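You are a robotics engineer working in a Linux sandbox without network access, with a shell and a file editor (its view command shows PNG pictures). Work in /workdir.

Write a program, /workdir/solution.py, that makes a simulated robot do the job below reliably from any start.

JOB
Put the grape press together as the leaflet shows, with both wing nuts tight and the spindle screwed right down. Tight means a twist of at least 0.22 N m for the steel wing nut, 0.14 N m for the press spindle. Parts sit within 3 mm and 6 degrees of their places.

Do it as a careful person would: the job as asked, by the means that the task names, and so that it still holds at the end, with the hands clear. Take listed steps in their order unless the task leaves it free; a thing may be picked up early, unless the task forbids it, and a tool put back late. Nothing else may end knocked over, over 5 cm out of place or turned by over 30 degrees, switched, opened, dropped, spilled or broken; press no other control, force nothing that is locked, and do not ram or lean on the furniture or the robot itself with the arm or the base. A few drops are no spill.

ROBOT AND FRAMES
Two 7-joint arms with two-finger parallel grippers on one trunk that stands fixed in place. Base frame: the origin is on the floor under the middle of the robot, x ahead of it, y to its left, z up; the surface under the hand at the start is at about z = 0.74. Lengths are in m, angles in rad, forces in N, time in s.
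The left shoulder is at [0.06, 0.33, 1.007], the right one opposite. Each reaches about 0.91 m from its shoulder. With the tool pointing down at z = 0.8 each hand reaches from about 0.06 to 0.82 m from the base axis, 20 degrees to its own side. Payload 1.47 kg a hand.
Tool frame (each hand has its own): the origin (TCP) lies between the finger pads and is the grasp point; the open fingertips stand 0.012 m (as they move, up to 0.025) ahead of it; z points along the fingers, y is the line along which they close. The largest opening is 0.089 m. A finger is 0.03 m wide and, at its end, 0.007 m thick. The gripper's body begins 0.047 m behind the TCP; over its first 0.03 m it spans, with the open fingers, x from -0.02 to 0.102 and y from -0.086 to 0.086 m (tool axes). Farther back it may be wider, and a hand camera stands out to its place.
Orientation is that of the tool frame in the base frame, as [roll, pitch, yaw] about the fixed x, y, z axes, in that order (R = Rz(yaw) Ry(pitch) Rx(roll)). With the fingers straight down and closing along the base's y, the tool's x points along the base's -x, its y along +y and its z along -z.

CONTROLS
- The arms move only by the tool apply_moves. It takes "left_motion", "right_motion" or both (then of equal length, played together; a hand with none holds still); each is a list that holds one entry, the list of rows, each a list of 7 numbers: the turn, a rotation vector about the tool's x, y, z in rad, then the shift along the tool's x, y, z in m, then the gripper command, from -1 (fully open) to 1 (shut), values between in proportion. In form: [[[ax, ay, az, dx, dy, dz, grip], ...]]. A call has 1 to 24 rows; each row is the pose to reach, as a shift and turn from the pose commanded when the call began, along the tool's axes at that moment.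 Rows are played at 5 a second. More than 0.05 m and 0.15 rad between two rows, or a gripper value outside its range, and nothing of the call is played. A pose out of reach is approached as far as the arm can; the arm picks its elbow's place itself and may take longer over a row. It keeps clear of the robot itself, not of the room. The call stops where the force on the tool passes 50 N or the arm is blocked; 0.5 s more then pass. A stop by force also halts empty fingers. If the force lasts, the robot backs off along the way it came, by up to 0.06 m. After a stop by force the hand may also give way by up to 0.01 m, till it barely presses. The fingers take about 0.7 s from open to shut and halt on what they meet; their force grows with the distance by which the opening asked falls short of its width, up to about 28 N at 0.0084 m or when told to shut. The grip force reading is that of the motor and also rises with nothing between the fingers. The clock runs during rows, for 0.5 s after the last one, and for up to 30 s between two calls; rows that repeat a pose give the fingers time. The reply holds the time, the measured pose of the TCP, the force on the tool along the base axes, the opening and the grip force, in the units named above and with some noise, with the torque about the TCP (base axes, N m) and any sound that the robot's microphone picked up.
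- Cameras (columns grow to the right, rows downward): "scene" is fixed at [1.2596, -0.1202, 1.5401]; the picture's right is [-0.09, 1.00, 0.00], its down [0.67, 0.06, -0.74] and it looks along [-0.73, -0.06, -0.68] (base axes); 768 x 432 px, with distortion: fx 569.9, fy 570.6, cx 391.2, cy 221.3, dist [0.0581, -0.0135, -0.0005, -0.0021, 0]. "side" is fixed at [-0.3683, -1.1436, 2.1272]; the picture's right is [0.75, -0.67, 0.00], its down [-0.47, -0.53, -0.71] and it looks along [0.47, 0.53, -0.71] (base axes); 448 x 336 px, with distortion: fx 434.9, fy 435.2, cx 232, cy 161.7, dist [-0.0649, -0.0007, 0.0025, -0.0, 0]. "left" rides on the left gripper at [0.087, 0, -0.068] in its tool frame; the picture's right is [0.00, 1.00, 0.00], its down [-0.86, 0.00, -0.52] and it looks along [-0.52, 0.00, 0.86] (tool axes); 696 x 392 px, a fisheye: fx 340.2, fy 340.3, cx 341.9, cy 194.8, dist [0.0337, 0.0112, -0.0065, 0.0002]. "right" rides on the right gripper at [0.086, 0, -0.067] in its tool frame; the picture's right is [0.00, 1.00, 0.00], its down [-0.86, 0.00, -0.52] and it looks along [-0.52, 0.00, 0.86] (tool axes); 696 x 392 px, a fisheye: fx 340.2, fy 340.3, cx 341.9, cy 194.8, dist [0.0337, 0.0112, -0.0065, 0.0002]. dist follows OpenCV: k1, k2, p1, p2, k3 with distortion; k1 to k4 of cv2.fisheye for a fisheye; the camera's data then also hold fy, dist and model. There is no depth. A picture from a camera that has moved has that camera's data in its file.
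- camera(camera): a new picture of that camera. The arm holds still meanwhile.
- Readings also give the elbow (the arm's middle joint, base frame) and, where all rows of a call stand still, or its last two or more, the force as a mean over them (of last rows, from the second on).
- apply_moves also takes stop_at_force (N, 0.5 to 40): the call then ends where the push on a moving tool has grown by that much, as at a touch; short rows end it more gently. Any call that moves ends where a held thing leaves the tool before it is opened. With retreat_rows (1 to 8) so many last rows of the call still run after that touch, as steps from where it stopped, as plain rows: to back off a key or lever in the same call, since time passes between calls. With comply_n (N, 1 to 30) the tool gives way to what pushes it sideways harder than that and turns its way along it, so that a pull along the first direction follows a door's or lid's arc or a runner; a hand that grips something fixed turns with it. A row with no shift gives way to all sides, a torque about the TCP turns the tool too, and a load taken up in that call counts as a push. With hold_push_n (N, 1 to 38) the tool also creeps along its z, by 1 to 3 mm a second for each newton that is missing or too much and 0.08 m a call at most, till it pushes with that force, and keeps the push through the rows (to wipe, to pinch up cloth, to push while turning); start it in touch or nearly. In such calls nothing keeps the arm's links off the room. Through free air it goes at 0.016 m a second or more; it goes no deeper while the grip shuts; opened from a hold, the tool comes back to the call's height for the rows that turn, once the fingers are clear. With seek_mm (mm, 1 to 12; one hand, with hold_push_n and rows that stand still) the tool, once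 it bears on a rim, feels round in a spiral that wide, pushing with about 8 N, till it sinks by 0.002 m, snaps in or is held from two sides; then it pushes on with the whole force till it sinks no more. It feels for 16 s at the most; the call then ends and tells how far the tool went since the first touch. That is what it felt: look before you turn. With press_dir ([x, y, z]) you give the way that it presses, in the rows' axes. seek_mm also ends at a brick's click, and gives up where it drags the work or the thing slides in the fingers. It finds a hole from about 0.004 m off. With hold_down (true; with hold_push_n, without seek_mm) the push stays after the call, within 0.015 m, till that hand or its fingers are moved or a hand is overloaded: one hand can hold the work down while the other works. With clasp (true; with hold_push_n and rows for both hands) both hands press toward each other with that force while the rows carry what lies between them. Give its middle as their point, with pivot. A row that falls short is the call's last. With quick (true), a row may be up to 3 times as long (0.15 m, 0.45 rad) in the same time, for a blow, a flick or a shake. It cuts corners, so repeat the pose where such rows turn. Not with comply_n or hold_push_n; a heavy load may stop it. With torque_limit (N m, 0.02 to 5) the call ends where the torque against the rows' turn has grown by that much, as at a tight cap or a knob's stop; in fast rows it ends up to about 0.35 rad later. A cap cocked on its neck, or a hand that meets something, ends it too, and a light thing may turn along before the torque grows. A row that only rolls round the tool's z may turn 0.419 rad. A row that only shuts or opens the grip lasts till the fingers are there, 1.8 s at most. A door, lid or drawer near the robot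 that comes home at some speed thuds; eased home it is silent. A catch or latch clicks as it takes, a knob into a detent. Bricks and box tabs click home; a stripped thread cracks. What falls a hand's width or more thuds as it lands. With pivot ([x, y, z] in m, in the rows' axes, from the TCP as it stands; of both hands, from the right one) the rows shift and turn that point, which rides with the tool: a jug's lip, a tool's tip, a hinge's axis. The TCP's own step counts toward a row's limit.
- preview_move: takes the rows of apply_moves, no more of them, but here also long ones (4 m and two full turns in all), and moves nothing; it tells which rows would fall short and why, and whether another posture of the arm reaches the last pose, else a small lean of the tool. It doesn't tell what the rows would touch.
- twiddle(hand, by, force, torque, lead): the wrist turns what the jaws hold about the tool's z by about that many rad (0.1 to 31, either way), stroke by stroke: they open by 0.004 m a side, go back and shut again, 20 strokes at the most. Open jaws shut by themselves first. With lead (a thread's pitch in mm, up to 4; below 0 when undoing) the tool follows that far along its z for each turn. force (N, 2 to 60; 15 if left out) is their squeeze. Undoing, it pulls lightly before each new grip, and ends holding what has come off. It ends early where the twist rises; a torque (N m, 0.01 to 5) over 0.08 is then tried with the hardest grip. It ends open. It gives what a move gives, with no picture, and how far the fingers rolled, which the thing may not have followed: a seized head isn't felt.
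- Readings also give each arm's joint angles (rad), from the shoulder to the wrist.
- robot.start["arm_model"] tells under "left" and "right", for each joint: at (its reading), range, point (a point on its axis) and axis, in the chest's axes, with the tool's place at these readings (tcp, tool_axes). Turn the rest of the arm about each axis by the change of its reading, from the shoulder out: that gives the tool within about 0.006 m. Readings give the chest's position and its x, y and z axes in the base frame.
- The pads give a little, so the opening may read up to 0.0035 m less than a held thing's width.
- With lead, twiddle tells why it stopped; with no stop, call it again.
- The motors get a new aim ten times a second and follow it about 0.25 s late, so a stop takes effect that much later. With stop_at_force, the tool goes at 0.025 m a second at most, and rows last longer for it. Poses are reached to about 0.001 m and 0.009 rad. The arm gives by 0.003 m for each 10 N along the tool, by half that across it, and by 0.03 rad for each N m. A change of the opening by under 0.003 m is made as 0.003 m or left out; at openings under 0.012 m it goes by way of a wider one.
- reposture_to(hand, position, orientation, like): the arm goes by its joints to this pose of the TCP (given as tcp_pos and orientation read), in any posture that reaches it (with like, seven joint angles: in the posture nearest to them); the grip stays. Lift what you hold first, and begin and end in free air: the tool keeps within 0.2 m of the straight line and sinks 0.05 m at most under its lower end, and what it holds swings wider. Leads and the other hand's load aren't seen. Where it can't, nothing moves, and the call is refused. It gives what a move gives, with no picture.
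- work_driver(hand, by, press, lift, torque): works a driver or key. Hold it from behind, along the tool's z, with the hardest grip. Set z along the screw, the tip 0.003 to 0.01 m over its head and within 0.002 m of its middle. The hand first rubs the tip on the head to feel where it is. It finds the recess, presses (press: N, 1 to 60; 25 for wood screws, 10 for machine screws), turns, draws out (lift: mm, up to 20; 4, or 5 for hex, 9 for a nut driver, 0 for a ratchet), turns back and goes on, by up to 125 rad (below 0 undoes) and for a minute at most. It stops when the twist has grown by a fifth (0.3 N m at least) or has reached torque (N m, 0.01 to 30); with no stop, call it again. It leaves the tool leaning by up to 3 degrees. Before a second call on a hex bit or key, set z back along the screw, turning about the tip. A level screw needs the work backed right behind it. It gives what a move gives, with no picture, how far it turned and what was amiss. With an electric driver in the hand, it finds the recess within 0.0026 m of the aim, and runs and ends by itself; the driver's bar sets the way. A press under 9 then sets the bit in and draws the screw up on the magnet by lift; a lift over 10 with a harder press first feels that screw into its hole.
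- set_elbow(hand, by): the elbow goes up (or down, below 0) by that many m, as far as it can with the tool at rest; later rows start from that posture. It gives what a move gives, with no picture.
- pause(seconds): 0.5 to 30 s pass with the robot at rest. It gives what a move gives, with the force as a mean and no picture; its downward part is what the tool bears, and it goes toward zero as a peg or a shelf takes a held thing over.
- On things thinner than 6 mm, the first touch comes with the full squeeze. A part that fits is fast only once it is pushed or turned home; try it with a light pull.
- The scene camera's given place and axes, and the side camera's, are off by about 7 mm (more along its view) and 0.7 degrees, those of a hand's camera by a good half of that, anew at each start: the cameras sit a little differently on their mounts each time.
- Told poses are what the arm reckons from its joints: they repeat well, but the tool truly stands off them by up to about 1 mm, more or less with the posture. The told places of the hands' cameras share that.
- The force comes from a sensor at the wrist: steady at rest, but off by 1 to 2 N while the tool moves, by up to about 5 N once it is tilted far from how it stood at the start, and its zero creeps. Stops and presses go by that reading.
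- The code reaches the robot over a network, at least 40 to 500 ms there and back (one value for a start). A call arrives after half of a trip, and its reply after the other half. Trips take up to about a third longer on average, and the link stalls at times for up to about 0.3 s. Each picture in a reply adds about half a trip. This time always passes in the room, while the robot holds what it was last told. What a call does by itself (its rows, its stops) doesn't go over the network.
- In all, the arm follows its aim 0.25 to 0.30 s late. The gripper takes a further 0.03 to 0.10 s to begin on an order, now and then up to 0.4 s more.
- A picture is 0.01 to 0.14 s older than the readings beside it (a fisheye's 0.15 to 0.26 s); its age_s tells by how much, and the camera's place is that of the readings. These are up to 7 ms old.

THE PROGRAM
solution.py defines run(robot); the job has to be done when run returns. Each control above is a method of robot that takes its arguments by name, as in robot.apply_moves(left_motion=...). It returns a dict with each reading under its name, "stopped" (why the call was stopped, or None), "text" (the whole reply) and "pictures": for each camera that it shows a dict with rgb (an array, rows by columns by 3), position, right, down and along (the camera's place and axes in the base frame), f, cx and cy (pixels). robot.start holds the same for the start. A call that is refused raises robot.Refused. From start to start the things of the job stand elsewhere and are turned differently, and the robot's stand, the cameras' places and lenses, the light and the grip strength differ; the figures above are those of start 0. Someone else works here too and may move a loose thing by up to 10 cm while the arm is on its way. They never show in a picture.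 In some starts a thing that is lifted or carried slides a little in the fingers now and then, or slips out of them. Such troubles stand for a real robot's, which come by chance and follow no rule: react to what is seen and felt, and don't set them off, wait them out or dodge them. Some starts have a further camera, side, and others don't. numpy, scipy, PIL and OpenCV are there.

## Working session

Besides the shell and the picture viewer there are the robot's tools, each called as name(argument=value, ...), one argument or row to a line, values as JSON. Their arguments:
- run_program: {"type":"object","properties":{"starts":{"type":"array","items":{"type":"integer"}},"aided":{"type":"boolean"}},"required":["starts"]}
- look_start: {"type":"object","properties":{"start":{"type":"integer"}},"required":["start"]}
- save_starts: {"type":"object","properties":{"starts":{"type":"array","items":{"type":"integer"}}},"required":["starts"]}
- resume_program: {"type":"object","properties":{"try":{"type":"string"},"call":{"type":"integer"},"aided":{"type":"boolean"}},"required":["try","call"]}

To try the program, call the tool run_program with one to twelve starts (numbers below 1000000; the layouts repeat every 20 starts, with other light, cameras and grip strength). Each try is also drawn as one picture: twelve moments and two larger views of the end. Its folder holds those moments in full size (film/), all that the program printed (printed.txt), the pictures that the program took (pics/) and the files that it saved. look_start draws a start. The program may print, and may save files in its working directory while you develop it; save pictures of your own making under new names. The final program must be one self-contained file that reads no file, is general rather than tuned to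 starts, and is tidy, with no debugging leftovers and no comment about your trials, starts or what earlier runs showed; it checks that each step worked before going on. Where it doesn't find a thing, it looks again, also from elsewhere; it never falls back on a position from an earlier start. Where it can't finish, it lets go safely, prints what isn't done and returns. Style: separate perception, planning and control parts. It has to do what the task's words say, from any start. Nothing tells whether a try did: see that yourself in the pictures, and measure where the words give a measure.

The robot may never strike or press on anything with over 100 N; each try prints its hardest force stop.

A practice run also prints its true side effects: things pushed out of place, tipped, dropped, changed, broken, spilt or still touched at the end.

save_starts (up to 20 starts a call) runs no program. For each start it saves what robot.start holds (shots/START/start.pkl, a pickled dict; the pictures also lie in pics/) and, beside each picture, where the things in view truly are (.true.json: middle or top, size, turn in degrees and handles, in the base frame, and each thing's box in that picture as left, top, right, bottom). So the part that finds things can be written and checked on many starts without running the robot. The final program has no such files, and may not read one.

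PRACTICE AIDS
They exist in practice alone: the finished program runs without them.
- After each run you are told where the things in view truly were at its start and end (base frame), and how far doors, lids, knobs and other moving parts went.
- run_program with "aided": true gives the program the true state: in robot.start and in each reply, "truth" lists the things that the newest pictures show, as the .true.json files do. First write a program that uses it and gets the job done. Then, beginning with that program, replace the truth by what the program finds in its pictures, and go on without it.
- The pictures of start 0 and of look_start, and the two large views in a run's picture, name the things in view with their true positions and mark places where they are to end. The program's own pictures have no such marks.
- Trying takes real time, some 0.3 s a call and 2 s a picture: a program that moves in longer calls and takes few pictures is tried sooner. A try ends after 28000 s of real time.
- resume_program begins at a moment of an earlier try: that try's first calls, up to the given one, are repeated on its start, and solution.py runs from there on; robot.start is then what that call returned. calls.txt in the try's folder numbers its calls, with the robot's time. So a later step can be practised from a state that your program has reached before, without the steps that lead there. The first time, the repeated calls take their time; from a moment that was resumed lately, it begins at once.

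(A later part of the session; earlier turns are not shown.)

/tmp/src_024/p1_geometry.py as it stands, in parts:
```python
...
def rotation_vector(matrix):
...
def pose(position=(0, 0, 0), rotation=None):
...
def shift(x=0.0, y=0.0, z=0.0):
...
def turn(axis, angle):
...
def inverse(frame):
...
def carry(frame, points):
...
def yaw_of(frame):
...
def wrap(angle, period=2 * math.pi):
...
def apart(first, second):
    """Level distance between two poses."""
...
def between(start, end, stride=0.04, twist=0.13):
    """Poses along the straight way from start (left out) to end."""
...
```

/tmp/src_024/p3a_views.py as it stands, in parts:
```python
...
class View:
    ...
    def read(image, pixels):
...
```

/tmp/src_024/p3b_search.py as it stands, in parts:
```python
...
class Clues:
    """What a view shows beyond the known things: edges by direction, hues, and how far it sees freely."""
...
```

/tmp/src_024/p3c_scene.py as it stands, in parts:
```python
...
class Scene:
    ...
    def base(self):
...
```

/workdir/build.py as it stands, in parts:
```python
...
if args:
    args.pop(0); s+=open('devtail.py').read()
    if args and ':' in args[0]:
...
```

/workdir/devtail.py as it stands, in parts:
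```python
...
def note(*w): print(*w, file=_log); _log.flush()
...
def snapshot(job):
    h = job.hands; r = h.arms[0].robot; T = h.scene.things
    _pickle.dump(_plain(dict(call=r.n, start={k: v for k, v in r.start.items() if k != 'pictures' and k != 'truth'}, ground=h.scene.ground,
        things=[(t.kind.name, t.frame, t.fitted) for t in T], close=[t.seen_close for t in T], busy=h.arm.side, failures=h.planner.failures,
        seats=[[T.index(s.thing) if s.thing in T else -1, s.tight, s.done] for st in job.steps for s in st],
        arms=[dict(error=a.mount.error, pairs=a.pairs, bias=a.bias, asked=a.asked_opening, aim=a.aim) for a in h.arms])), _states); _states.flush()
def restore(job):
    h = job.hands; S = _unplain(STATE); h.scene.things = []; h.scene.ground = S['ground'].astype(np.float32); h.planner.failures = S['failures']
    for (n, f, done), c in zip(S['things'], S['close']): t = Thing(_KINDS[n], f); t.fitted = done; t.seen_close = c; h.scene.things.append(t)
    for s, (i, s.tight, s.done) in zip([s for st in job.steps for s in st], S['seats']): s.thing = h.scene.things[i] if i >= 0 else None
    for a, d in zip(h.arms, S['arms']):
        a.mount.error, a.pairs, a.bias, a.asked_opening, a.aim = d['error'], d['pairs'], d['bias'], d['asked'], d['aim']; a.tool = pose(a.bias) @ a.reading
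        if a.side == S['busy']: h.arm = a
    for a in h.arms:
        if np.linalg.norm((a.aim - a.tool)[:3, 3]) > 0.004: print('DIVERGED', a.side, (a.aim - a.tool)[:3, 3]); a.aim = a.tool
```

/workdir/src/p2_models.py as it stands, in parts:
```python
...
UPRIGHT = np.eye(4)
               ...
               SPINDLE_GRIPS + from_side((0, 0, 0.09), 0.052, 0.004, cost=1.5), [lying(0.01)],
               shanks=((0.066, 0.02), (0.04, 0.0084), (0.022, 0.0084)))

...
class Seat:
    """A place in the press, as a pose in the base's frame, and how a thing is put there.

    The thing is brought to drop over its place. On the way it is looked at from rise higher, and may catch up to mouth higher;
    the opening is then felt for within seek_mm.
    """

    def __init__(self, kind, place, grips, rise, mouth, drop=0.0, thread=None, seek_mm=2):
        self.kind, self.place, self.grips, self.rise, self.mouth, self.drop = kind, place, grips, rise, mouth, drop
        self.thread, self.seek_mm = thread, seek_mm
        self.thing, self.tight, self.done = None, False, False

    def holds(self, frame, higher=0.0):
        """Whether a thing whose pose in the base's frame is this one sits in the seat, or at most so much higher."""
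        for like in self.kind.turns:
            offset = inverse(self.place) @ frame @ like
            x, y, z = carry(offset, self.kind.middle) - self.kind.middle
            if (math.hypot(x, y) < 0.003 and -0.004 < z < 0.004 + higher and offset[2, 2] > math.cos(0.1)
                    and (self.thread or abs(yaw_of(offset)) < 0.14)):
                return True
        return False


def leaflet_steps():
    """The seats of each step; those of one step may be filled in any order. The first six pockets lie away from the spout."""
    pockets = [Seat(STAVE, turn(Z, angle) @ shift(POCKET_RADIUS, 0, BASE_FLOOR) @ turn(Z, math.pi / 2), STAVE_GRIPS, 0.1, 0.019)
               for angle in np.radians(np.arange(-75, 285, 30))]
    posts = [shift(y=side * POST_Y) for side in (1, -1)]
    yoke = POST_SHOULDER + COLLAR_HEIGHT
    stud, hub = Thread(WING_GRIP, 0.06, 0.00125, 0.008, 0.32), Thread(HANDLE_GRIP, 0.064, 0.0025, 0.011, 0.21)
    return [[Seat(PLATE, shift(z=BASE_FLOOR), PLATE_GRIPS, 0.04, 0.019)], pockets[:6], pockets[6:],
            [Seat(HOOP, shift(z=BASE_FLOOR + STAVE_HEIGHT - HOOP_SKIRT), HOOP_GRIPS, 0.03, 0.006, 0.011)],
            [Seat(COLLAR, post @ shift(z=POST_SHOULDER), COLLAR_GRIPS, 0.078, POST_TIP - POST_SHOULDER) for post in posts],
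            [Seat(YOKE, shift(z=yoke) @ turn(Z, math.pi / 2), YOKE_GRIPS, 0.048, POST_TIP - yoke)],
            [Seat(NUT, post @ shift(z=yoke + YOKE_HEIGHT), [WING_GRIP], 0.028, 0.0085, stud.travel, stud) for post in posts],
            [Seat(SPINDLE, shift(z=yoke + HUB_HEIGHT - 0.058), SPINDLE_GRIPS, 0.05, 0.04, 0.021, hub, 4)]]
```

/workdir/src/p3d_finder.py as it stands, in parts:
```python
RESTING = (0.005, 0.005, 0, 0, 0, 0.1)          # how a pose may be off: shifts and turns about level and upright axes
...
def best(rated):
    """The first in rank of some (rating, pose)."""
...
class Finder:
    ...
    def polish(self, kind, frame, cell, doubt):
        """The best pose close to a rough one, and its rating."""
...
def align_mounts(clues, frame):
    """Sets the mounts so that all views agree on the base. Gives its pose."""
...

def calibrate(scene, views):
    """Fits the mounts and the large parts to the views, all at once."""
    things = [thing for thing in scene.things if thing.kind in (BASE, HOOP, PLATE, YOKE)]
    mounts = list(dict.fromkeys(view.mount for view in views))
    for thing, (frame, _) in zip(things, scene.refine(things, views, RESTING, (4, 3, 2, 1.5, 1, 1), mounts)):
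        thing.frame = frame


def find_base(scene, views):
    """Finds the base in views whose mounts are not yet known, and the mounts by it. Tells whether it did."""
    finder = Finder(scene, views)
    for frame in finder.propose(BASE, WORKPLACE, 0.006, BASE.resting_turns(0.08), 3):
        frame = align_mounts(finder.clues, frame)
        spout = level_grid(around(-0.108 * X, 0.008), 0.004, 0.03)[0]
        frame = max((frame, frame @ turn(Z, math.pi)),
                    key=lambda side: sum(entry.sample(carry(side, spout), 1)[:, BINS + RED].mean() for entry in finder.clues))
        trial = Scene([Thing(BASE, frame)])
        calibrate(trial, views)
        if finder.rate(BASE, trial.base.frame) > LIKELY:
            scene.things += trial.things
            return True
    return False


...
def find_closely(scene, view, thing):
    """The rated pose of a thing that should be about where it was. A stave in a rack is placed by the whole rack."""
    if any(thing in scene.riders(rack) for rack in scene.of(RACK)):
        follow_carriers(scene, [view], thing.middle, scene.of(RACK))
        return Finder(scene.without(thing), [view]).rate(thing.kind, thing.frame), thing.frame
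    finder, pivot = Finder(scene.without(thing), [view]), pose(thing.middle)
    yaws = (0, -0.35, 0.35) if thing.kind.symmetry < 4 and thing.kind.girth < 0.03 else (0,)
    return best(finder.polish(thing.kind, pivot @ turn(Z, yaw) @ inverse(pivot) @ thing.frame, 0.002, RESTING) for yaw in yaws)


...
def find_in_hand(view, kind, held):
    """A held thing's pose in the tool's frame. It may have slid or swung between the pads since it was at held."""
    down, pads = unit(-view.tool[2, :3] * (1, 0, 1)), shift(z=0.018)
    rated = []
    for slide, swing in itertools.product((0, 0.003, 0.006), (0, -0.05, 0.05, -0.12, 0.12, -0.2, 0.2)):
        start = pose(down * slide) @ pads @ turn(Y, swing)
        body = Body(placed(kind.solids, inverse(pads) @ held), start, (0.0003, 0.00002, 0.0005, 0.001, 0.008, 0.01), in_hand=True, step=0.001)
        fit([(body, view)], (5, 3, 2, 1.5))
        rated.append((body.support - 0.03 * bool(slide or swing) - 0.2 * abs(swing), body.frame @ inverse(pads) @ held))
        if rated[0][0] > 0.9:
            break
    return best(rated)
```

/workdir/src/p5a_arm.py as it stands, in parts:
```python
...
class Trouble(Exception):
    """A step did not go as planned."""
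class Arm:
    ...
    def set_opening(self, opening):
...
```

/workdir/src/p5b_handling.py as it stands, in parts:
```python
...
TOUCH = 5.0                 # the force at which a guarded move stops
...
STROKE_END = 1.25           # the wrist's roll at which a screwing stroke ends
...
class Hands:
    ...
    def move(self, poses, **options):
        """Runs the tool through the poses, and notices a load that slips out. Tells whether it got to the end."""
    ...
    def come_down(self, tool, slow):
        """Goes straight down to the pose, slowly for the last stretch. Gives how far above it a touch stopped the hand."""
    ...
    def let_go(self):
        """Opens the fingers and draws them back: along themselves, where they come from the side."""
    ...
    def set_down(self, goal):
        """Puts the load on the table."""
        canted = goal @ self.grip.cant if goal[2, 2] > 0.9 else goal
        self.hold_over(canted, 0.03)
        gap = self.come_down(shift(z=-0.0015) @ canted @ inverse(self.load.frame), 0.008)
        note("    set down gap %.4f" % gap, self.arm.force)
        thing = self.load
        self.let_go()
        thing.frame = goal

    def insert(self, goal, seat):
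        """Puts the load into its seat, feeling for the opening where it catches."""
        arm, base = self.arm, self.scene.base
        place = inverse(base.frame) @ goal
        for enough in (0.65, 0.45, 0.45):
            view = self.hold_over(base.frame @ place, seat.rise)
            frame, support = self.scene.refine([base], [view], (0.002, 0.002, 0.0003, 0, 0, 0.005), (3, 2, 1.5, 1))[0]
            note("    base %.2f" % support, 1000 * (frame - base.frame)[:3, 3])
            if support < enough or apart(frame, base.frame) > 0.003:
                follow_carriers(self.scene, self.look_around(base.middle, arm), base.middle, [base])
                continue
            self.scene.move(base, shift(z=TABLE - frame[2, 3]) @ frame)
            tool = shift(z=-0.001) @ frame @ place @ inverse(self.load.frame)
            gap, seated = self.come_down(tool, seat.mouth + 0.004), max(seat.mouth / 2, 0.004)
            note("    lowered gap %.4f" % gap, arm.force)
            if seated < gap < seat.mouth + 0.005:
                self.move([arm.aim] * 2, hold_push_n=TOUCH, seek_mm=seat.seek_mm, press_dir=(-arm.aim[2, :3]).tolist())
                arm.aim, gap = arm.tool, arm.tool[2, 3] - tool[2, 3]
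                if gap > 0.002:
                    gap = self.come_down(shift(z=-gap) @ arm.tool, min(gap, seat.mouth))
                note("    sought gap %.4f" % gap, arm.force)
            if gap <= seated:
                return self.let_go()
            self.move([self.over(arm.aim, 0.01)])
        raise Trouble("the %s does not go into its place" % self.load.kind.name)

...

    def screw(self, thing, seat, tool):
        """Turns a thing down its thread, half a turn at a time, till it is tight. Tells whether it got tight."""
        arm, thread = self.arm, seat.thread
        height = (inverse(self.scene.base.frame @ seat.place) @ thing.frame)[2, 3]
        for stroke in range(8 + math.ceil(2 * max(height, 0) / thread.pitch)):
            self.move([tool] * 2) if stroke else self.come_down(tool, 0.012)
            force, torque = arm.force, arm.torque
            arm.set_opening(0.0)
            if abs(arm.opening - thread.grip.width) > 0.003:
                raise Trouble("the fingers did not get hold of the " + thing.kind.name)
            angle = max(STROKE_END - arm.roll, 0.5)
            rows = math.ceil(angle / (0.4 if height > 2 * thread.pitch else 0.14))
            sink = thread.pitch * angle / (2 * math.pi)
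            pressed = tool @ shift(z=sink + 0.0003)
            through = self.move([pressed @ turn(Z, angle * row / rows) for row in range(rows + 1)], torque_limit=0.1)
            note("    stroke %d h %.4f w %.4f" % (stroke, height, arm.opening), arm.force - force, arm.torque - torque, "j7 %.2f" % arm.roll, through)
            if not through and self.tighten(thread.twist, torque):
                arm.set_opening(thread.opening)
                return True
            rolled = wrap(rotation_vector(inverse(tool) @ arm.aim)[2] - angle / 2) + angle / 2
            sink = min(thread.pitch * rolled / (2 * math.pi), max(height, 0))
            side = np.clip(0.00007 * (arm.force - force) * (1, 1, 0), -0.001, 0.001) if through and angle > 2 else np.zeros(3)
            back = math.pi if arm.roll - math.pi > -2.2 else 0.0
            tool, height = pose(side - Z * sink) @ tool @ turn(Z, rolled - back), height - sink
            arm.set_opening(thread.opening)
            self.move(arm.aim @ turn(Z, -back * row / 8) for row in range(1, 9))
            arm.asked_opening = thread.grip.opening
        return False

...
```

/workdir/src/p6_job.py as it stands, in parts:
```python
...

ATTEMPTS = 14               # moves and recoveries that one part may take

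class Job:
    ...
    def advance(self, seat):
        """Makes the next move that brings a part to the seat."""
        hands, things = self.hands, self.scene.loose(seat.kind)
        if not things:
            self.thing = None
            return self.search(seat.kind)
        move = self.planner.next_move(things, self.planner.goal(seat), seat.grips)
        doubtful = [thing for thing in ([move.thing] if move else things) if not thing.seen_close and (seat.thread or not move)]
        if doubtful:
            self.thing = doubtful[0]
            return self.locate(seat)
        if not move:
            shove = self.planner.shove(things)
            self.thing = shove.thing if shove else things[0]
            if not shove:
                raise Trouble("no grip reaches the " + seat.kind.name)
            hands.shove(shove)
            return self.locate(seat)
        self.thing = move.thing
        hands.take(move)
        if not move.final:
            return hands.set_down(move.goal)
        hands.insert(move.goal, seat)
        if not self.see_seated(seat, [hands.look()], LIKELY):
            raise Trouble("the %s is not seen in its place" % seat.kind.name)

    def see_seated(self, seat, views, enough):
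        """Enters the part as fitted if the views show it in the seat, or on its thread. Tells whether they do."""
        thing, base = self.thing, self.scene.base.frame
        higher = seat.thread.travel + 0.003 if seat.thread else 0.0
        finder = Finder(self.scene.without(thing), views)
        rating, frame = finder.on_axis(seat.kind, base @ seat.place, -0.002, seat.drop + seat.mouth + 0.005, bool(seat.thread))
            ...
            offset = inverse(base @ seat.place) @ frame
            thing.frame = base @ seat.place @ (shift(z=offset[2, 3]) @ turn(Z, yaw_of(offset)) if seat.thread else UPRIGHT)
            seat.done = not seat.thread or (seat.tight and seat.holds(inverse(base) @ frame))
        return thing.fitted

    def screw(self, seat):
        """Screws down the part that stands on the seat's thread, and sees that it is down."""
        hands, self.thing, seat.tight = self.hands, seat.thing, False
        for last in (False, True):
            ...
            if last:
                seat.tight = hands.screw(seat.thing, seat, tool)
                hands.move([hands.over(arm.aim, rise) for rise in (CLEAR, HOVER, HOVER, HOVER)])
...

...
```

```bash
cd /workdir; grep -h "stroke" runs/02[45]_start*/notes.txt | awk '$6<0.01{print $6}' | sort | uniq -c; grep -h -A1 "take wing" runs/02[45]_start*/notes.txt | grep pinch | awk '{print $5}' | sort | uniq -c; awk '/take wing/{f=1} /spindle/{if(f)exit} f' runs/025_start13/notes.txt | cut -c1-170 | head -120
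```

```text
      1 0.0000
     26 0.0039
    122 0.0040
     26 0.0041
      1 0.0044
      2 0.0039
     10 0.0040
      2 0.0041
      3 0.0471
      2 0.0472
      5 0.0473
      6 0.0480
      8 0.0481
  take wing nut right grip 4 cost 5.4 rating 0.62 moved [ 0.328 -2.112 -0.   ] t 796.7 j3 1.0 call 300
    pinch gap -0.0004 width 0.0481 [ 0.04 -1.17  0.71]
    in hand 0.69 [-0.273 -0.03   0.74 ] [-0.     0.002 -0.006]
  [307] apply_moves stopped in row 6 (right hand): the force on the tool changed by as muc 
    set down gap 0.0051 [-0.6  0.   1.7]
    re-park right [-1.208 -0.585  2.162  2.072  0.026  0.834 -1.349]
  take wing nut right grip 0 cost 0.0 rating 0.57 moved [-0.517 -3.097  0.   ] t 828.7 j3 0.7 call 313
    pinch gap 0.0007 width 0.0040 [-0.6  -0.42  0.22]
    in hand 0.90 [-0.064  0.005 -0.394] [-0.    -0.     0.007]
    base 0.67 [ 1.154 -0.321 -0.083]
  [319] apply_moves stopped in row 8 (right hand): the force on the tool changed by as muc 
    lowered gap 0.0020 [-0.8 -0.3  0.6]
    seated? 0.60 [ 0.176 -0.232  9.635] [0.002 0.001 0.014]
    seated? 0.64 [0.045 0.053 7.921] [0.    0.001 0.014]
    stroke 0 h 0.0079 w 0.0040 [-2.   3.9  0.8] [0.01 0.03 0.04] j7 1.14 True
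    stroke 1 h 0.0075 w 0.0040 [-2.1  3.9  1.1] [-0.05  0.1   0.03] j7 1.10 True
    stroke 2 h 0.0069 w 0.0040 [0.8 2.2 0.4] [ 0.18 -0.06  0.02] j7 1.10 True
    stroke 3 h 0.0063 w 0.0040 [ 0.1  2.  -0.1] [ 0.04 -0.02  0.02] j7 1.09 True
    stroke 4 h 0.0057 w 0.0040 [ 0.9  1.6 -0.1] [ 0.02 -0.02  0.  ] j7 1.08 True
    stroke 5 h 0.0051 w 0.0040 [ 1.1  2.5 -0.1] [-0.02  0.    0.02] j7 1.09 True
    stroke 6 h 0.0044 w 0.0040 [0.1 0.1 0.2] [-0.05 -0.03  0.02] j7 1.09 True
    stroke 7 h 0.0038 w 0.0040 [ 0.1  0.1 -0.1] [-0.01 -0.03  0.  ] j7 1.09 True
    stroke 8 h 0.0032 w 0.0040 [ 0.2 -0.3 -0.2] [ 0.04 -0.04  0.  ] j7 1.08 True
    stroke 9 h 0.0026 w 0.0040 [ 0.2  2.4 -0.2] [-0.01 -0.03  0.  ] j7 1.09 True
    stroke 10 h 0.0019 w 0.0040 [ 0.4 -0.3  0.2] [-0.01  0.    0.01] j7 1.09 True
    stroke 11 h 0.0013 w 0.0040 [ 0.   0.  -0.3] [ 0.   -0.02  0.  ] j7 1.09 True
  [412] apply_moves stopped in row 13 (left hand): the torque grew by the amount asked; th 
    stroke 12 h 0.0007 w 0.0040 [0.2 0.  0.4] [-0.02  0.   -0.08] j7 -0.56 False
      twist 0.12 j7 -0.45 w 0.0040
      twist 0.13 j7 -0.34 w 0.0040
      twist 0.23 j7 -0.23 w 0.0044
      twist 0.30 j7 -0.17 w 0.0044
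      twist 0.32 j7 -0.15 w 0.0044
      twist 0.41 j7 -0.12 w 0.0044
    seated? 0.55 [ 0.255 -0.094  0.748] [-0.001 -0.004  2.601]
  located wing nut 0.51 [ 0.617 -0.337  0.754] up [-0.004 -1.     0.015] was [ 0.616 -0.337  0.749] t 1039.5
  take wing nut right grip 6 cost 9.9 rating 0.49 moved [ 0.38  -0.309 -0.   ] t 1051.4 j3 0.6 call 431
    pinch gap -0.0002 width 0.0481 [-0.54 -0.69  0.42]
    in hand 0.93 [-0.896 -0.094  1.834] [ 0.     0.024 -0.006]
  [437] apply_moves stopped in row 7 (right hand): the force on the tool changed by as muc 
    set down gap 0.0045 [-0.5 -0.7  0.7]
  take wing nut right grip 4 cost 5.6 rating 0.71 moved [ 1.834  1.202 -0.   ] t 1074.3 j3 -0.3 call 441
    pinch gap -0.0004 width 0.0471 [0.66 0.69 3.84]
    in hand 0.81 [-0.089 -0.005  0.847] [0.    0.007 0.001]
  [447] apply_moves stopped in row 8 (right hand): the force on the tool changed by as muc 
    set down gap 0.0043 [-0.5 -1.3  0.9]
  take wing nut right grip 0 cost 0.0 rating 0.56 moved [-2.946 -3.502  0.   ] t 1096.5 j3 0.4 call 451
    pinch gap -0.0001 width 0.0040 [-0.57 -0.73  0.34]
    in hand 0.95 [-0.431  0.008 -0.81 ] [-0.    -0.005  0.015]
    base 0.80 [-0.264 -0.194  1.084]
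  [457] apply_moves stopped in row 7 (right hand): the force on the tool changed by as muc 
    lowered gap 0.0085 [-0.8 -0.6  0.5]
  [458] apply_moves stopped in row 2 (right hand): it sank and bears again, or is held fro {'the right tool went since the first touch': [-0.0027, 0.0007, -0.0085]}
    sought gap -0.0001 [-1.42 -1.57  3.46]
    seated? 0.56 [-0.225  0.186 10.351] [0.002 0.    0.014]
    seated? 0.56 [-0.139  0.188 11.012] [0.001 0.001 0.011]
    stroke 0 h 0.0110 w 0.0040 [-0.1  0.2  0.3] [ 0.   -0.06  0.02] j7 1.23 True
    stroke 1 h 0.0108 w 0.0040 [2.7 1.4 0. ] [-0.1  -0.29  0.03] j7 1.14 True
    stroke 2 h 0.0102 w 0.0040 [2.7 1.3 0.2] [-0.1  -0.22  0.03] j7 1.13 True
    stroke 3 h 0.0096 w 0.0040 [3.3 0.3 0.2] [-0.13 -0.23  0.04] j7 1.14 True
    stroke 4 h 0.0090 w 0.0040 [-0.4  0.4  0.2] [-0.18 -0.24  0.01] j7 1.12 True
    stroke 5 h 0.0084 w 0.0040 [ 0.3 -0.2  0.1] [ 0.04 -0.01  0.03] j7 1.12 True
    stroke 6 h 0.0077 w 0.0040 [-0.4 -0.2  2.9] [0.04 0.01 0.04] j7 1.12 True
    stroke 7 h 0.0071 w 0.0040 [-0.2  0.  -0.1] [-0.11 -0.09  0.02] j7 1.12 True
    stroke 8 h 0.0065 w 0.0040 [-0.1  0.1  0.2] [ 0.   -0.01  0.03] j7 1.12 True
    stroke 9 h 0.0059 w 0.0040 [-0.5  0.5  0.1] [-0.16 -0.2   0.02] j7 1.12 True
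    stroke 10 h 0.0052 w 0.0040 [-0.7 -0.5  2.4] [-0.12 -0.18  0.03] j7 1.13 True
    stroke 11 h 0.0046 w 0.0040 [-0.1  0.   0. ] [ 0.01 -0.06  0.01] j7 1.11 True
  [549] apply_moves stopped in row 8 (right hand): the torque grew by the amount asked; th 
    stroke 12 h 0.0040 w 0.0040 [-0.5  0.3  0.2] [ 0.01  0.   -0.13] j7 0.60 False
      twist 0.15 j7 0.71 w 0.0040
      twist 0.26 j7 0.81 w 0.0040
      twist 0.26 j7 0.86 w 0.0044
      twist 0.32 j7 0.89 w 0.0044
    seated? 0.57 [0.205 0.153 4.005] [ 0.    -0.002  2.653]
    seated? 0.58 [0.158 0.177 3.901] [0.002 0.001 2.658]
  [561] apply_moves stopped in row 3 (right hand): the torque grew by the amount asked; th 
    stroke 0 h 0.0039 w 0.0040 [-1.2  0.7  1.6] [ 0.07  0.11 -0.19] j7 0.90 False
      twist 0.56 j7 1.00 w 0.0044
    seated? 0.59 [0.437 0.288 4.448] [ 0.001 -0.001  2.551]
    seated? 0.60 [0.336 0.288 4.603] [0.001 0.    2.548]
  [570] apply_moves stopped in row 3 (right hand): the torque grew by the amount asked; th 
    stroke 0 h 0.0046 w 0.0044 [-0.3  1.6  0.2] [-0.17 -0.21 -0.33] j7 0.99 False
      twist 0.62 j7 1.08 w 0.0047
    seated? 0.60 [ 0.273 -0.096  4.929] [0.001 0.002 2.474]
    seated? 0.55 [0.458 0.369 5.119] [-0.     0.     2.478]
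  [580] apply_moves stopped in row 3 (right hand): the torque grew by the amount asked; th 
    stroke 0 h 0.0051 w 0.0000 [ 0.2 -0.1  3.1] [-0.02  0.01  0.  ] j7 -1.98 False
      twist 0.00 j7 -1.86 w 0.0000
  [582] apply_moves stopped in row 3 (right hand): the held thing left the tool; the comma 
TROUBLE the wrist does not turn on call 582
  carrier base 0.45 [0.712 0.173 0.   ]
  located wing nut 0.47 [ 0.576 -0.157  0.901] up [-0.016  0.016  1.   ] was [ 0.575 -0.157  0.901] t 1335.7
    seated? 0.47 [-0.503  0.021  4.683] [-0.001  0.003  2.42 ]
    seated? 0.60 [ 0.003 -0.111  3.676] [-0.     0.002  2.422]
  [596] apply_moves stopped in row 3 (right hand): the torque grew by the amount asked; th 
    stroke 0 h 0.0037 w 0.0040 [ 0.8 -0.5  0.1] [-0.09 -0.05 -0.03] j7 -1.96 False
      twist 0.70 j7 -1.86 w 0.0068
    seated? 0.58 [-0.138 -0.122  3.533] [0.001 0.004 2.406]
```

```bash
cd /workdir; cp -r src /tmp/src_025; python3 - <<'EOF'
import re
def sub(path, old, new):
    s=open(path).read(); assert s.count(old)==1,(path,old,s.count(old)); open(path,'w').write(s.replace(old,new))
# models
sub('src/p2_models.py','shanks=((0.066, 0.02), (0.04, 0.0084), (0.022, 0.0084)))','shanks=((0.066, 0.02), (0.036, 0.0084), (0.02, 0.0084)))')
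sub('src/p2_models.py','''    the opening is then felt for within seek_mm.
''','''    the opening is then felt for within seek_mm. run is how far the thing has been screwed down.
''')
sub('src/p2_models.py','self.thing, self.tight, self.done = None, False, False','self.thing, self.run, self.tight, self.done = None, 0.0, False, False')
sub('src/p2_models.py','''            if (math.hypot(x, y) < 0.003 and -0.004 < z < 0.004 + higher and offset[2, 2] > math.cos(0.1)
''','''            if (math.hypot(x, y) < 0.003 and (-0.006 if self.thread else -0.004) < z < 0.004 + higher and offset[2, 2] > math.cos(0.1)
''')
sub('src/p2_models.py','SPINDLE_GRIPS, 0.05, 0.04, 0.021, hub, 4)','SPINDLE_GRIPS, 0.056, 0.046, 0.015, hub, 4)')
# finder
sub('src/p3d_finder.py','''    return best(finder.polish(thing.kind, pivot @ turn(Z, yaw) @ inverse(pivot) @ thing.frame, 0.002, RESTING) for yaw in yaws)
''','''    rating, frame = best(finder.polish(thing.kind, pivot @ turn(Z, yaw) @ inverse(pivot) @ thing.frame, 0.002, RESTING) for yaw in yaws)
    if thing.kind.shanks and np.abs(carry(frame, thing.kind.bounds) - carry(thing.frame, thing.kind.bounds)).max() < 0.008:
        return rating, thing.frame      # highlights on a shank mislead a single view by about that much
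    return rating, frame
''')
sub('src/p3d_finder.py','''    rated = []
    for slide, swing in itertools.product((0, 0.003, 0.006), (0, -0.05, 0.05, -0.12, 0.12, -0.2, 0.2)):
        start = pose(down * slide) @ pads @ turn(Y, swing)
''','''    slides = [down * slide + held[:3, 2] * (1, 0, 1) * along
              for along in ((0, -0.003, 0.003) if kind.shanks else (0,)) for slide in (0, 0.003, 0.006)]
    rated = []
    for slide, swing in itertools.product(slides, (0, -0.05, 0.05, -0.12, 0.12, -0.2, 0.2)):
        start = pose(slide) @ pads @ turn(Y, swing)
''')
sub('src/p3d_finder.py','0.03 * bool(slide or swing)','0.03 * bool(slide.any() or swing)')
sub('src/p3d_finder.py','''def find_base(scene, views):''','''def calibrate_each(scene, views):
    """Fits each mount anew to its own views alone, so that neither arm's errors bend the other's."""
    for mount in dict.fromkeys(view.mount for view in views):
        own = [view for view in views if view.mount is mount]
        scene.base.frame = align_mounts([Clues(view) for view in own], scene.base.frame)
        calibrate(scene, own)


def find_base(scene, views):''')
# handling
s=open('src/p5b_handling.py').read()
i=s.index('    def screw(self, thing, seat, tool):')
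s=s[:i]+'''    def screw(self, seat, tool):
        """Turns the seat's part down its thread, half a turn at a time, till it is tight or should long have been."""
        arm, thread = self.arm, seat.thread
        height = (inverse(self.scene.base.frame @ seat.place) @ seat.thing.frame)[2, 3]
        self.come_down(tool, 0.012)
        for stroke in range(6 + math.ceil(2 * thread.travel / thread.pitch)):
            force, torque = arm.force, arm.torque
            arm.set_opening(0.0)
            self.check_hold(seat)
            if not (stroke or seat.run) and height < 0.7 * thread.travel:
                rise = self.start_thread(tool, thread.travel + 0.006 - height)
                self.check_hold(seat)
                tool, height = shift(z=rise) @ tool, thread.travel if rise > 0.003 else height
            angle = max(STROKE_END - arm.roll, 0.5)
            rows = math.ceil(angle / (0.4 if height > 2 * thread.pitch else 0.14))
            pressed = tool @ shift(z=thread.pitch * angle / (2 * math.pi) + 0.0003)
            through = not seat.tight and self.move([pressed @ turn(Z, angle * row / rows) for row in range(rows + 1)], torque_limit=0.1)
            note("    stroke %d h %.4f w %.4f" % (stroke, height, arm.opening), arm.force - force, arm.torque - torque, "j7 %.2f" % arm.roll, through)
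            seat.tight = not through and self.tighten(thread.twist, torque)
            rolled = wrap(rotation_vector(inverse(tool) @ arm.aim)[2] - angle / 2) + angle / 2
            seat.run += thread.pitch * rolled / (2 * math.pi)
            side = np.clip(0.00007 * (arm.force - force) * (1, 1, 0), -0.001, 0.001) if through and angle > 2 else np.zeros(3)
            arm.set_opening(thread.opening)
            if seat.tight:
                return
            sink = min(thread.pitch * rolled / (2 * math.pi), height)
            back = math.pi if arm.roll - math.pi > -2.2 else 0.0
            tool, height = pose(side - Z * sink) @ tool @ turn(Z, rolled - back), height - sink
            self.move(arm.aim @ turn(Z, -back * row / 8) for row in range(1, 9))
            arm.asked_opening = thread.grip.opening
            self.move([tool] * 2)
        seat.run = 0.0

    def check_hold(self, seat):
        if abs(self.arm.opening - seat.thread.grip.width) > 0.003:
            raise Trouble("the fingers have no hold of the " + seat.kind.name)

    def start_thread(self, tool, rise):
        """Lifts a part that has slid past the start of its thread, and lowers it gently till it bears. Gives how far up that is."""
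        free = self.move(between(tool, shift(z=rise) @ tool, 0.001), stop_at_force=0.6 * TOUCH)
        gap = self.come_down(tool, max(self.arm.tool[2, 3] - tool[2, 3], 0.001))
        note("    start thread", free, "rise %.4f gap %.4f" % (rise, gap), self.arm.force)
        return gap if free else 0.0

    def tighten(self, twist, zero):
        """Turns on in small steps till the twist is reached, or the wrist has to wind back. Tells which."""
        arm = self.arm
        self.move([arm.aim] * 2)
        while True:
            lack = twist - float((zero - arm.torque) @ arm.aim[:3, 2])
            note("      twist %.2f j7 %.2f w %.4f" % (twist - lack, arm.roll, arm.opening))
            if lack <= 0 or arm.roll > STROKE_END + 0.9:
                return lack <= 0
            if not self.move([arm.aim @ turn(Z, np.clip(lack / 2, 0.03, 0.1))] * 3):
                raise Trouble("the wrist does not turn on")
'''
open('src/p5b_handling.py','w').write(s)
sub('src/p5b_handling.py','''        thing = self.load
        self.let_go()
        thing.frame = goal
''','''        thing = self.load
        self.let_go()
        thing.frame, thing.seen_close = goal, not thing.kind.shanks
''')
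sub('src/p5b_handling.py','(0.002, 0.002, 0.0003, 0, 0, 0.005), (3, 2, 1.5, 1))[0]','(0.002, 0.002, 0.0003, 0, 0, 0.005))[0]')
sub('src/p5b_handling.py','apart(frame, base.frame) > 0.003','apart(frame, base.frame) > 0.0035')
# job
sub('src/p6_job.py','ATTEMPTS = 14 ','ATTEMPTS = 30 ')
sub('src/p6_job.py','        calibrate(scene, views)\n','        calibrate_each(scene, views)\n')
sub('src/p6_job.py','''        hands.insert(move.goal, seat)
''','''        seat.run, seat.tight = 0.0, False
        hands.insert(move.goal, seat)
''')
sub('src/p6_job.py','''            thing.frame = base @ seat.place @ (shift(z=offset[2, 3]) @ turn(Z, yaw_of(offset)) if seat.thread else UPRIGHT)
            seat.done = not seat.thread or (seat.tight and seat.holds(inverse(base) @ frame))
''','''            thing.frame, seat.done = base @ seat.place, not seat.thread
            if seat.thread:
                thing.frame = thing.frame @ shift(z=np.clip(offset[2, 3], 0, seat.thread.travel)) @ turn(Z, yaw_of(offset))
                seat.done = seat.tight and (seat.run > seat.thread.travel - 0.003 or seat.holds(inverse(base) @ frame))
''')
sub('src/p6_job.py','hands, self.thing, seat.tight = self.hands, seat.thing, False','hands, self.thing = self.hands, seat.thing')
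sub('src/p6_job.py','seat.tight = hands.screw(seat.thing, seat, tool)','hands.screw(seat, tool)')
sub('devtail.py','s.tight, s.done] for st','s.tight, s.done, s.run] for st')
sub('devtail.py','for s, (i, s.tight, s.done) in','for s, (i, s.tight, s.done, s.run) in')
EOF
cat dry.py | head -60; cat > skip.py <<'EOF'
_all_steps = leaflet_steps
def leaflet_steps():
    s = _all_steps(); return [s[4], s[5], s[7]]
EOF
python3 build.py dev && time python3 dry.py 0 2>&1 | tail -8
```

```text
"""dry run of the dev build with mocked perception"""
import sys,os,pickle,numpy as np,time
sys.path.insert(0,'/workdir'); os.makedirs('/tmp/dry%s'%sys.argv[1],exist_ok=True); os.chdir('/tmp/dry%s'%sys.argv[1])
import solution as S, fake
n=int(sys.argv[1]); job=None
class F(fake.Fake):
    strokes=0
    def apply_moves(s,**kw):
        r=super().apply_moves(**kw); h=[h for h in('left','right') if h+'_motion' in kw][0]; rows=np.array(kw[h+'_motion'][0])
        T=S.pose(r[h+'_tcp_pos'],S.Rotation.from_euler('xyz',r[h+'_orientation']).as_matrix()); k=[a for a in job.hands.arms if a.side==h][0].kinematics
        j=k.solve(T)
        if j is None: print('UNREACHABLE',T[:3,3])
        else: r[h+'_joint angles']=s.st[h+'_joint angles']=j.tolist()
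        if rows[-1,6]>.999 and s.want: r[h+'_width']=s.st[h+'_width']=s.want
        if 'torque_limit' in kw:
            s.strokes+=1
            if s.strokes%10==0: r['stopped']='torque'; s.tw=0.1
        elif getattr(s,'tw',0) and rows[-1,6]>.999: s.tw+=.04; r[h+'_ft_torque']=[0,0,s.tw]
        else: s.tw=0
        return r
f=F(n); f.want=0
def survey(self):
    global job; job=self; self.hands.make_ready()
    for k,fr in pickle.load(open(f'/workdir/v/scene{n}.pkl','rb')):
        k=S._KINDS[k]
        self.scene.things+=[S.Thing(S.RACK,fr)]+[S.Thing(S.STAVE,fr@s) for s in S.SLOTS] if k is S.FULL_RACK else [S.Thing(k,fr)]
    self.scene.note_ground()
    for arm in self.hands.arms[::-1]: self.hands.look_around(self.scene.base.frame[:3,3]+S.Z*.05,arm)
S.Job.survey=survey
S.Finder.__init__=lambda s,*a:None
S.Finder.polish=lambda s,k,fr,*a:(.9,fr)
S.Finder.on_axis=lambda s,k,fr,*a:(.9,fr@S.shift(z=.008 if a[2] and not any(x.tight and not x.done for st in job.steps for x in st) else 0))
S.find_closely=lambda s,v,t:(.9,t.frame)
S.find_in_hand=lambda v,k,h:(.9,h)
S.follow_carriers=lambda *a:None
S.find_near=lambda sc,v,t:(.9,t.frame)
S.Scene.refine=lambda s,T,*a:[(t.frame,.9) for t in T]
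p=S.Hands.pinch
def pinch(s,tool,grip,name): f.want=grip.width; p(s,tool,grip,name)
S.Hands.pinch=pinch
q=S.Hands.screw
def screw(s,thing,seat,tool): f.want=seat.thread.grip.width; return q(s,thing,seat,tool)
S.Hands.screw=screw
t=time.time(); S.run(f); print('sim',f.st['time'],'cpu',time.time()-t)
2125 lines
    ~~~~~~~~~^^^^^^^^^^^^^^^^^^^^^^^^^^^^^^^^^^^^^^^^^^^^^^^^^^^^^^^^^^^^^^^^
  File "/workdir/solution.py", line 1944, in fill
    self.screw(seat)
    ~~~~~~~~~~^^^^^^
  File "/workdir/solution.py", line 2010, in screw
    hands.screw(seat, tool)
    ~~~~~~~~~~~^^^^^^^^^^^^
TypeError: screw() missing 1 required positional argument: 'tool'
real	0m18.817s
user	0m18.236s
sys	0m0.271s
```

```bash
cd /workdir; sed -i 's/thing.frame, thing.seen_close = goal, not thing.kind.shanks/thing.frame, thing.seen_close = goal, thing.seen_close and not thing.kind.shanks/' src/p5b_handling.py
sed -i 's/def screw(s,thing,seat,tool): f.want=seat.thread.grip.width; return q(s,thing,seat,tool)/def screw(s,seat,tool): f.want=seat.thread.grip.width; return q(s,seat,tool)/' dry.py
python3 build.py dev && time python3 dry.py 0 2>&1 | tail -4; tail -30 /tmp/dry0/notes.txt | cut -c1-150; python3 build.py dev skip.py
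```

```text
2125 lines
The press is put together.
sim 810.5999999999992 cpu 39.000346660614014
      twist 0.34 j7 1.13 w 0.0040
    seated? 0.90 [0. 0. 0.] [0. 0. 0.]
  located spindle 0.90 [ 0.686 -0.561  0.785] up [-0.001  0.919 -0.393] was [ 0.686 -0.561  0.785] t 654.1999999999996
  shove spindle [ 0.01  -0.023  0.   ] gap 0.0000
  located spindle 0.90 [ 0.695 -0.584  0.785] up [-0.001  0.919 -0.393] was [ 0.695 -0.584  0.785] t 680.1999999999995
  take spindle right grip False cost 10.0 rating 0.90 moved [0. 0. 0.] t 687.1999999999995 j3 0.0 call 421
    pinch gap 0.0000 width 0.0200 [0. 0. 0.]
    in hand 0.90 [0. 0. 0.] [-0. -0. -0.]
    in hand 0.90 [0. 0. 0.] [-0. -0. -0.]
    set down gap -0.0000 [0. 0. 0.]
  located spindle 0.90 [0.59  0.081 0.75 ] up [0. 1. 0.] was [0.59  0.081 0.75 ] t 721.8999999999994
  take spindle left grip 0 cost 3.5 rating 0.90 moved [0. 0. 0.] t 729.2999999999994 j3 0.0 call 443
    pinch gap 0.0000 width 0.0200 [0. 0. 0.]
    in hand 0.90 [0. 0. 0.] [0. 0. 0.]
    in hand 0.90 [0. 0. 0.] [0. 0. 0.]
    base 0.90 [0. 0. 0.]
    lowered gap 0.0000 [0. 0. 0.]
    seated? 0.90 [0. 0. 8.] [0. 0. 0.]
    seated? 0.90 [0. 0. 8.] [0. 0. 0.]
    stroke 0 h 0.0080 w 0.0140 [0. 0. 0.] [0. 0. 0.] j7 1.25 True
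    stroke 1 h 0.0076 w 0.0140 [0. 0. 0.] [0. 0. 0.] j7 1.25 True
    stroke 2 h 0.0064 w 0.0140 [0. 0. 0.] [0. 0. 0.] j7 1.25 True
    stroke 3 h 0.0051 w 0.0140 [0. 0. 0.] [0. 0. 0.] j7 1.25 True
    stroke 4 h 0.0039 w 0.0140 [0. 0. 0.] [0. 0. 0.] j7 1.25 True
  [495] apply_moves torque 
    stroke 5 h 0.0026 w 0.0140 [0. 0. 0.] [0. 0. 0.] j7 0.98 False
      twist 0.14 j7 0.98 w 0.0140
      twist 0.18 j7 1.01 w 0.0140
      twist 0.22 j7 1.04 w 0.0140
    seated? 0.90 [0. 0. 0.] [0. 0. 0.]
2128 lines
real	0m39.487s
user	0m39.122s
sys	0m0.289s
```

run_program(
  starts=[16,17,18,19],
)

```text
start 16: the program ran to its end; ended at 932 s after 270 calls; force stops 0; side effects: none; picture: runs/026_start16/film.png
truly, at the start (base frame, m): oak stave middle [0.506, 0.116, 0.796], turned -86.0 degrees; oak stave middle [0.509, 0.068, 0.796], turned -86.0 degrees; oak stave middle [0.512, 0.02, 0.796], turned -86.0 degrees; oak stave middle [0.566, 0.12, 0.796], turned -86.0 degrees; oak stave middle [0.569, 0.072, 0.796], turned -86.0 degrees; oak stave middle [0.572, 0.024, 0.796], turned -86.0 degrees; oak stave middle [0.487, -0.355, 0.796], turned -56.0 degrees; oak stave middle [0.514, -0.395, 0.796], turned -56.0 degrees; oak stave middle [0.541, -0.435, 0.796], turned -56.0 degrees; oak stave middle [0.537, -0.322, 0.796], turned -56.0 degrees; oak stave middle [0.564, -0.361, 0.796], turned -56.0 degrees; oak stave middle [0.59, -0.401, 0.796], turned -56.0 degrees; pressing plate middle [0.524, 0.285, 0.773], turned 52.0 degrees; basket hoop middle [0.77, 0.21, 0.748], turned 55.0 degrees; press yoke middle [0.407, -0.164, 0.751], turned -96.0 degrees; brass collar middle [0.663, -0.398, 0.755], turned 15.0 degrees
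truly, at the end (base frame, m): oak stave middle [0.506, 0.116, 0.796], turned -86.0 degrees; oak stave middle [0.509, 0.068, 0.796], turned -86.0 degrees; oak stave middle [0.512, 0.02, 0.796], turned -86.0 degrees; oak stave middle [0.566, 0.12, 0.796], turned -86.0 degrees; oak stave middle [0.569, 0.072, 0.796], turned -86.0 degrees; oak stave middle [0.572, 0.024, 0.796], turned -86.0 degrees; oak stave middle [0.487, -0.355, 0.796], turned -56.0 degrees; oak stave middle [0.514, -0.395, 0.796], turned -56.0 degrees; oak stave middle [0.541, -0.435, 0.796], turned -56.0 degrees; oak stave middle [0.537, -0.322, 0.796], turned -56.0 degrees; oak stave middle [0.564, -0.361, 0.796], turned -56.0 degrees; oak stave middle [0.59, -0.401, 0.796], turned -56.0 degrees; pressing plate middle [0.524, 0.285, 0.773], turned 52.0 degrees; basket hoop middle [0.77, 0.21, 0.748], turned 55.0 degrees; press yoke middle [0.575, -0.15, 0.891], turned -90.0 degrees; brass collar middle [0.576, -0.044, 0.865], turned 35.0 degrees
Trouble: the collar is not where it was
Trouble: the fingers did not get hold of the spindle
Trouble: the fingers did not get hold of the spindle
Trouble: the fingers did not get hold of the spindle
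Trouble: the fingers did not get hold of the spindle
Trouble: the fingers did not get hold of the spindle
Trouble: the fingers did not get hold of the spindle
Trouble: the fingers did not get hold of the spindle
Trouble: the fingers did not get hold of the spindle
Trouble: no grip reaches the spindle
Trouble: the fingers did not get hold of the spindle
Trouble: the fingers did not get hold of the spindle
Trouble: the fingers did not get hold of the spindle
Trouble: the fingers did not get hold of the spindle
Trouble: the fingers did not get hold of the spindle
Trouble: the fingers did not get hold of the spindle
Giving up: the spindle could not be fitted
Not done: 1 x spindle

start 17: the program ran to its end; ended at 751 s after 238 calls; force stops 0; side effects: none; picture: runs/026_start17/film.png
truly, at the start (base frame, m): oak stave middle [0.377, 0.176, 0.796], turned -106.0 degrees; oak stave middle [0.364, 0.13, 0.796], turned -106.0 degrees; oak stave middle [0.351, 0.084, 0.796], turned -106.0 degrees; oak stave middle [0.435, 0.16, 0.796], turned -106.0 degrees; oak stave middle [0.422, 0.114, 0.796], turned -106.0 degrees; oak stave middle [0.408, 0.068, 0.796], turned -106.0 degrees; oak stave middle [0.47, -0.269, 0.796], turned -91.0 degrees; oak stave middle [0.469, -0.317, 0.796], turned -91.0 degrees; oak stave middle [0.469, -0.365, 0.796], turned -91.0 degrees; oak stave middle [0.53, -0.27, 0.796], turned -91.0 degrees; oak stave middle [0.529, -0.318, 0.796], turned -91.0 degrees; oak stave middle [0.529, -0.366, 0.796], turned -91.0 degrees; pressing plate middle [0.477, 0.388, 0.773], turned -6.0 degrees; basket hoop middle [0.558, 0.169, 0.748], turned -92.0 degrees; press yoke middle [0.342, -0.128, 0.751], turned -77.0 degrees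; brass collar middle [0.38, -0.325, 0.755], turned 4.0 degrees
truly, at the end (base frame, m): oak stave middle [0.377, 0.176, 0.796], turned -106.0 degrees; oak stave middle [0.364, 0.13, 0.796], turned -106.0 degrees; oak stave middle [0.351, 0.084, 0.796], turned -106.0 degrees; oak stave middle [0.435, 0.16, 0.796], turned -106.0 degrees; oak stave middle [0.422, 0.114, 0.796], turned -106.0 degrees; oak stave middle [0.408, 0.068, 0.796], turned -106.0 degrees; oak stave middle [0.47, -0.269, 0.796], turned -91.0 degrees; oak stave middle [0.469, -0.317, 0.796], turned -91.0 degrees; oak stave middle [0.469, -0.365, 0.796], turned -91.0 degrees; oak stave middle [0.53, -0.27, 0.796], turned -91.0 degrees; oak stave middle [0.529, -0.318, 0.796], turned -91.0 degrees; oak stave middle [0.529, -0.366, 0.796], turned -91.0 degrees; pressing plate middle [0.477, 0.388, 0.773], turned -6.0 degrees; basket hoop middle [0.558, 0.169, 0.748], turned -92.0 degrees; press yoke middle [0.525, -0.1, 0.891], turned -90.0 degrees; brass collar middle [0.526, -0.206, 0.865], turned 72.0 degrees
Trouble: the fingers did not get hold of the spindle
Trouble: no grip reaches the spindle
Trouble: no grip reaches the spindle
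Trouble: no grip reaches the spindle
Trouble: no grip reaches the spindle
Trouble: no grip reaches the spindle
Trouble: no grip reaches the spindle
Trouble: no grip reaches the spindle
Trouble: no grip reaches the spindle
Trouble: no grip reaches the spindle
Trouble: no grip reaches the spindle
Trouble: no grip reaches the spindle
Trouble: no grip reaches the spindle
Trouble: no grip reaches the spindle
Giving up: the spindle could not be fitted
Not done: 1 x spindle

start 18: the program ran to its end; ended at 1051 s after 353 calls; force stops 0; side effects: none; picture: runs/026_start18/film.png
truly, at the start (base frame, m): oak stave middle [0.468, 0.283, 0.796], turned -105.0 degrees; oak stave middle [0.455, 0.236, 0.796], turned -105.0 degrees; oak stave middle [0.443, 0.19, 0.796], turned -105.0 degrees; oak stave middle [0.526, 0.267, 0.796], turned -105.0 degrees; oak stave middle [0.513, 0.221, 0.796], turned -105.0 degrees; oak stave middle [0.501, 0.175, 0.796], turned -105.0 degrees; oak stave middle [0.517, -0.189, 0.796], turned -101.0 degrees; oak stave middle [0.508, -0.236, 0.796], turned -101.0 degrees; oak stave middle [0.499, -0.283, 0.796], turned -101.0 degrees; oak stave middle [0.576, -0.2, 0.796], turned -101.0 degrees; oak stave middle [0.567, -0.247, 0.796], turned -101.0 degrees; oak stave middle [0.558, -0.294, 0.796], turned -101.0 degrees; pressing plate middle [0.645, 0.485, 0.773], turned 59.0 degrees; basket hoop middle [0.682, 0.246, 0.748], turned -87.0 degrees; press yoke middle [0.437, -0.008, 0.751], turned -87.0 degrees; brass collar middle [0.752, -0.342, 0.755], turned 91.0 degrees
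truly, at the end (base frame, m): oak stave middle [0.468, 0.283, 0.796], turned -105.0 degrees; oak stave middle [0.455, 0.236, 0.796], turned -105.0 degrees; oak stave middle [0.443, 0.19, 0.796], turned -105.0 degrees; oak stave middle [0.526, 0.267, 0.796], turned -105.0 degrees; oak stave middle [0.513, 0.221, 0.796], turned -105.0 degrees; oak stave middle [0.501, 0.175, 0.796], turned -105.0 degrees; oak stave middle [0.517, -0.189, 0.796], turned -101.0 degrees; oak stave middle [0.508, -0.236, 0.796], turned -101.0 degrees; oak stave middle [0.499, -0.283, 0.796], turned -101.0 degrees; oak stave middle [0.576, -0.2, 0.796], turned -101.0 degrees; oak stave middle [0.567, -0.247, 0.796], turned -101.0 degrees; oak stave middle [0.558, -0.294, 0.796], turned -101.0 degrees; pressing plate middle [0.645, 0.485, 0.773], turned 59.0 degrees; basket hoop middle [0.682, 0.246, 0.748], turned -87.0 degrees; press yoke middle [0.624, 0.0, 0.891], turned -90.0 degrees; brass collar middle [0.625, 0.106, 0.865], turned 136.0 degrees
Trouble: the fingers did not get hold of the spindle
Trouble: the fingers did not get hold of the spindle
Giving up: the spindle could not be fitted
Not done: 1 x spindle

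start 19: the program ran to its end; ended at 857 s after 318 calls; force stops 0; side effects: none; picture: runs/026_start19/film.png
truly, at the start (base frame, m): oak stave middle [0.413, 0.252, 0.796], turned -92.0 degrees; oak stave middle [0.411, 0.204, 0.796], turned -92.0 degrees; oak stave middle [0.409, 0.156, 0.796], turned -92.0 degrees; oak stave middle [0.473, 0.25, 0.796], turned -92.0 degrees; oak stave middle [0.471, 0.202, 0.796], turned -92.0 degrees; oak stave middle [0.469, 0.154, 0.796], turned -92.0 degrees; oak stave middle [0.505, -0.24, 0.796], turned -94.0 degrees; oak stave middle [0.501, -0.288, 0.796], turned -94.0 degrees; oak stave middle [0.497, -0.336, 0.796], turned -94.0 degrees; oak stave middle [0.564, -0.244, 0.796], turned -94.0 degrees; oak stave middle [0.561, -0.292, 0.796], turned -94.0 degrees; oak stave middle [0.557, -0.34, 0.796], turned -94.0 degrees; pressing plate middle [0.676, 0.424, 0.773], turned -45.0 degrees; basket hoop middle [0.624, 0.184, 0.748], turned -99.0 degrees; press yoke middle [0.397, -0.078, 0.751], turned -95.0 degrees; brass collar middle [0.717, -0.07, 0.755], turned 136.0 degrees
truly, at the end (base frame, m): oak stave middle [0.413, 0.252, 0.796], turned -92.0 degrees; oak stave middle [0.411, 0.204, 0.796], turned -92.0 degrees; oak stave middle [0.409, 0.156, 0.796], turned -92.0 degrees; oak stave middle [0.473, 0.25, 0.796], turned -92.0 degrees; oak stave middle [0.471, 0.202, 0.796], turned -92.0 degrees; oak stave middle [0.469, 0.154, 0.796], turned -92.0 degrees; oak stave middle [0.505, -0.24, 0.796], turned -94.0 degrees; oak stave middle [0.501, -0.288, 0.796], turned -94.0 degrees; oak stave middle [0.497, -0.336, 0.796], turned -94.0 degrees; oak stave middle [0.564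, -0.244, 0.796], turned -94.0 degrees; oak stave middle [0.561, -0.292, 0.796], turned -94.0 degrees; oak stave middle [0.557, -0.34, 0.796], turned -94.0 degrees; pressing plate middle [0.676, 0.424, 0.773], turned -45.0 degrees; basket hoop middle [0.624, 0.184, 0.748], turned -99.0 degrees; press yoke middle [0.575, -0.051, 0.891], turned -90.0 degrees; brass collar middle [0.575, -0.156, 0.865], turned 146.0 degrees
Trouble: the fingers did not get hold of the spindle
Trouble: the fingers did not get hold of the spindle
Trouble: the spindle slipped out of the fingers
Trouble: the spindle is not seen in its place
Trouble: the fingers have no hold of the spindle
The press is put together.
```

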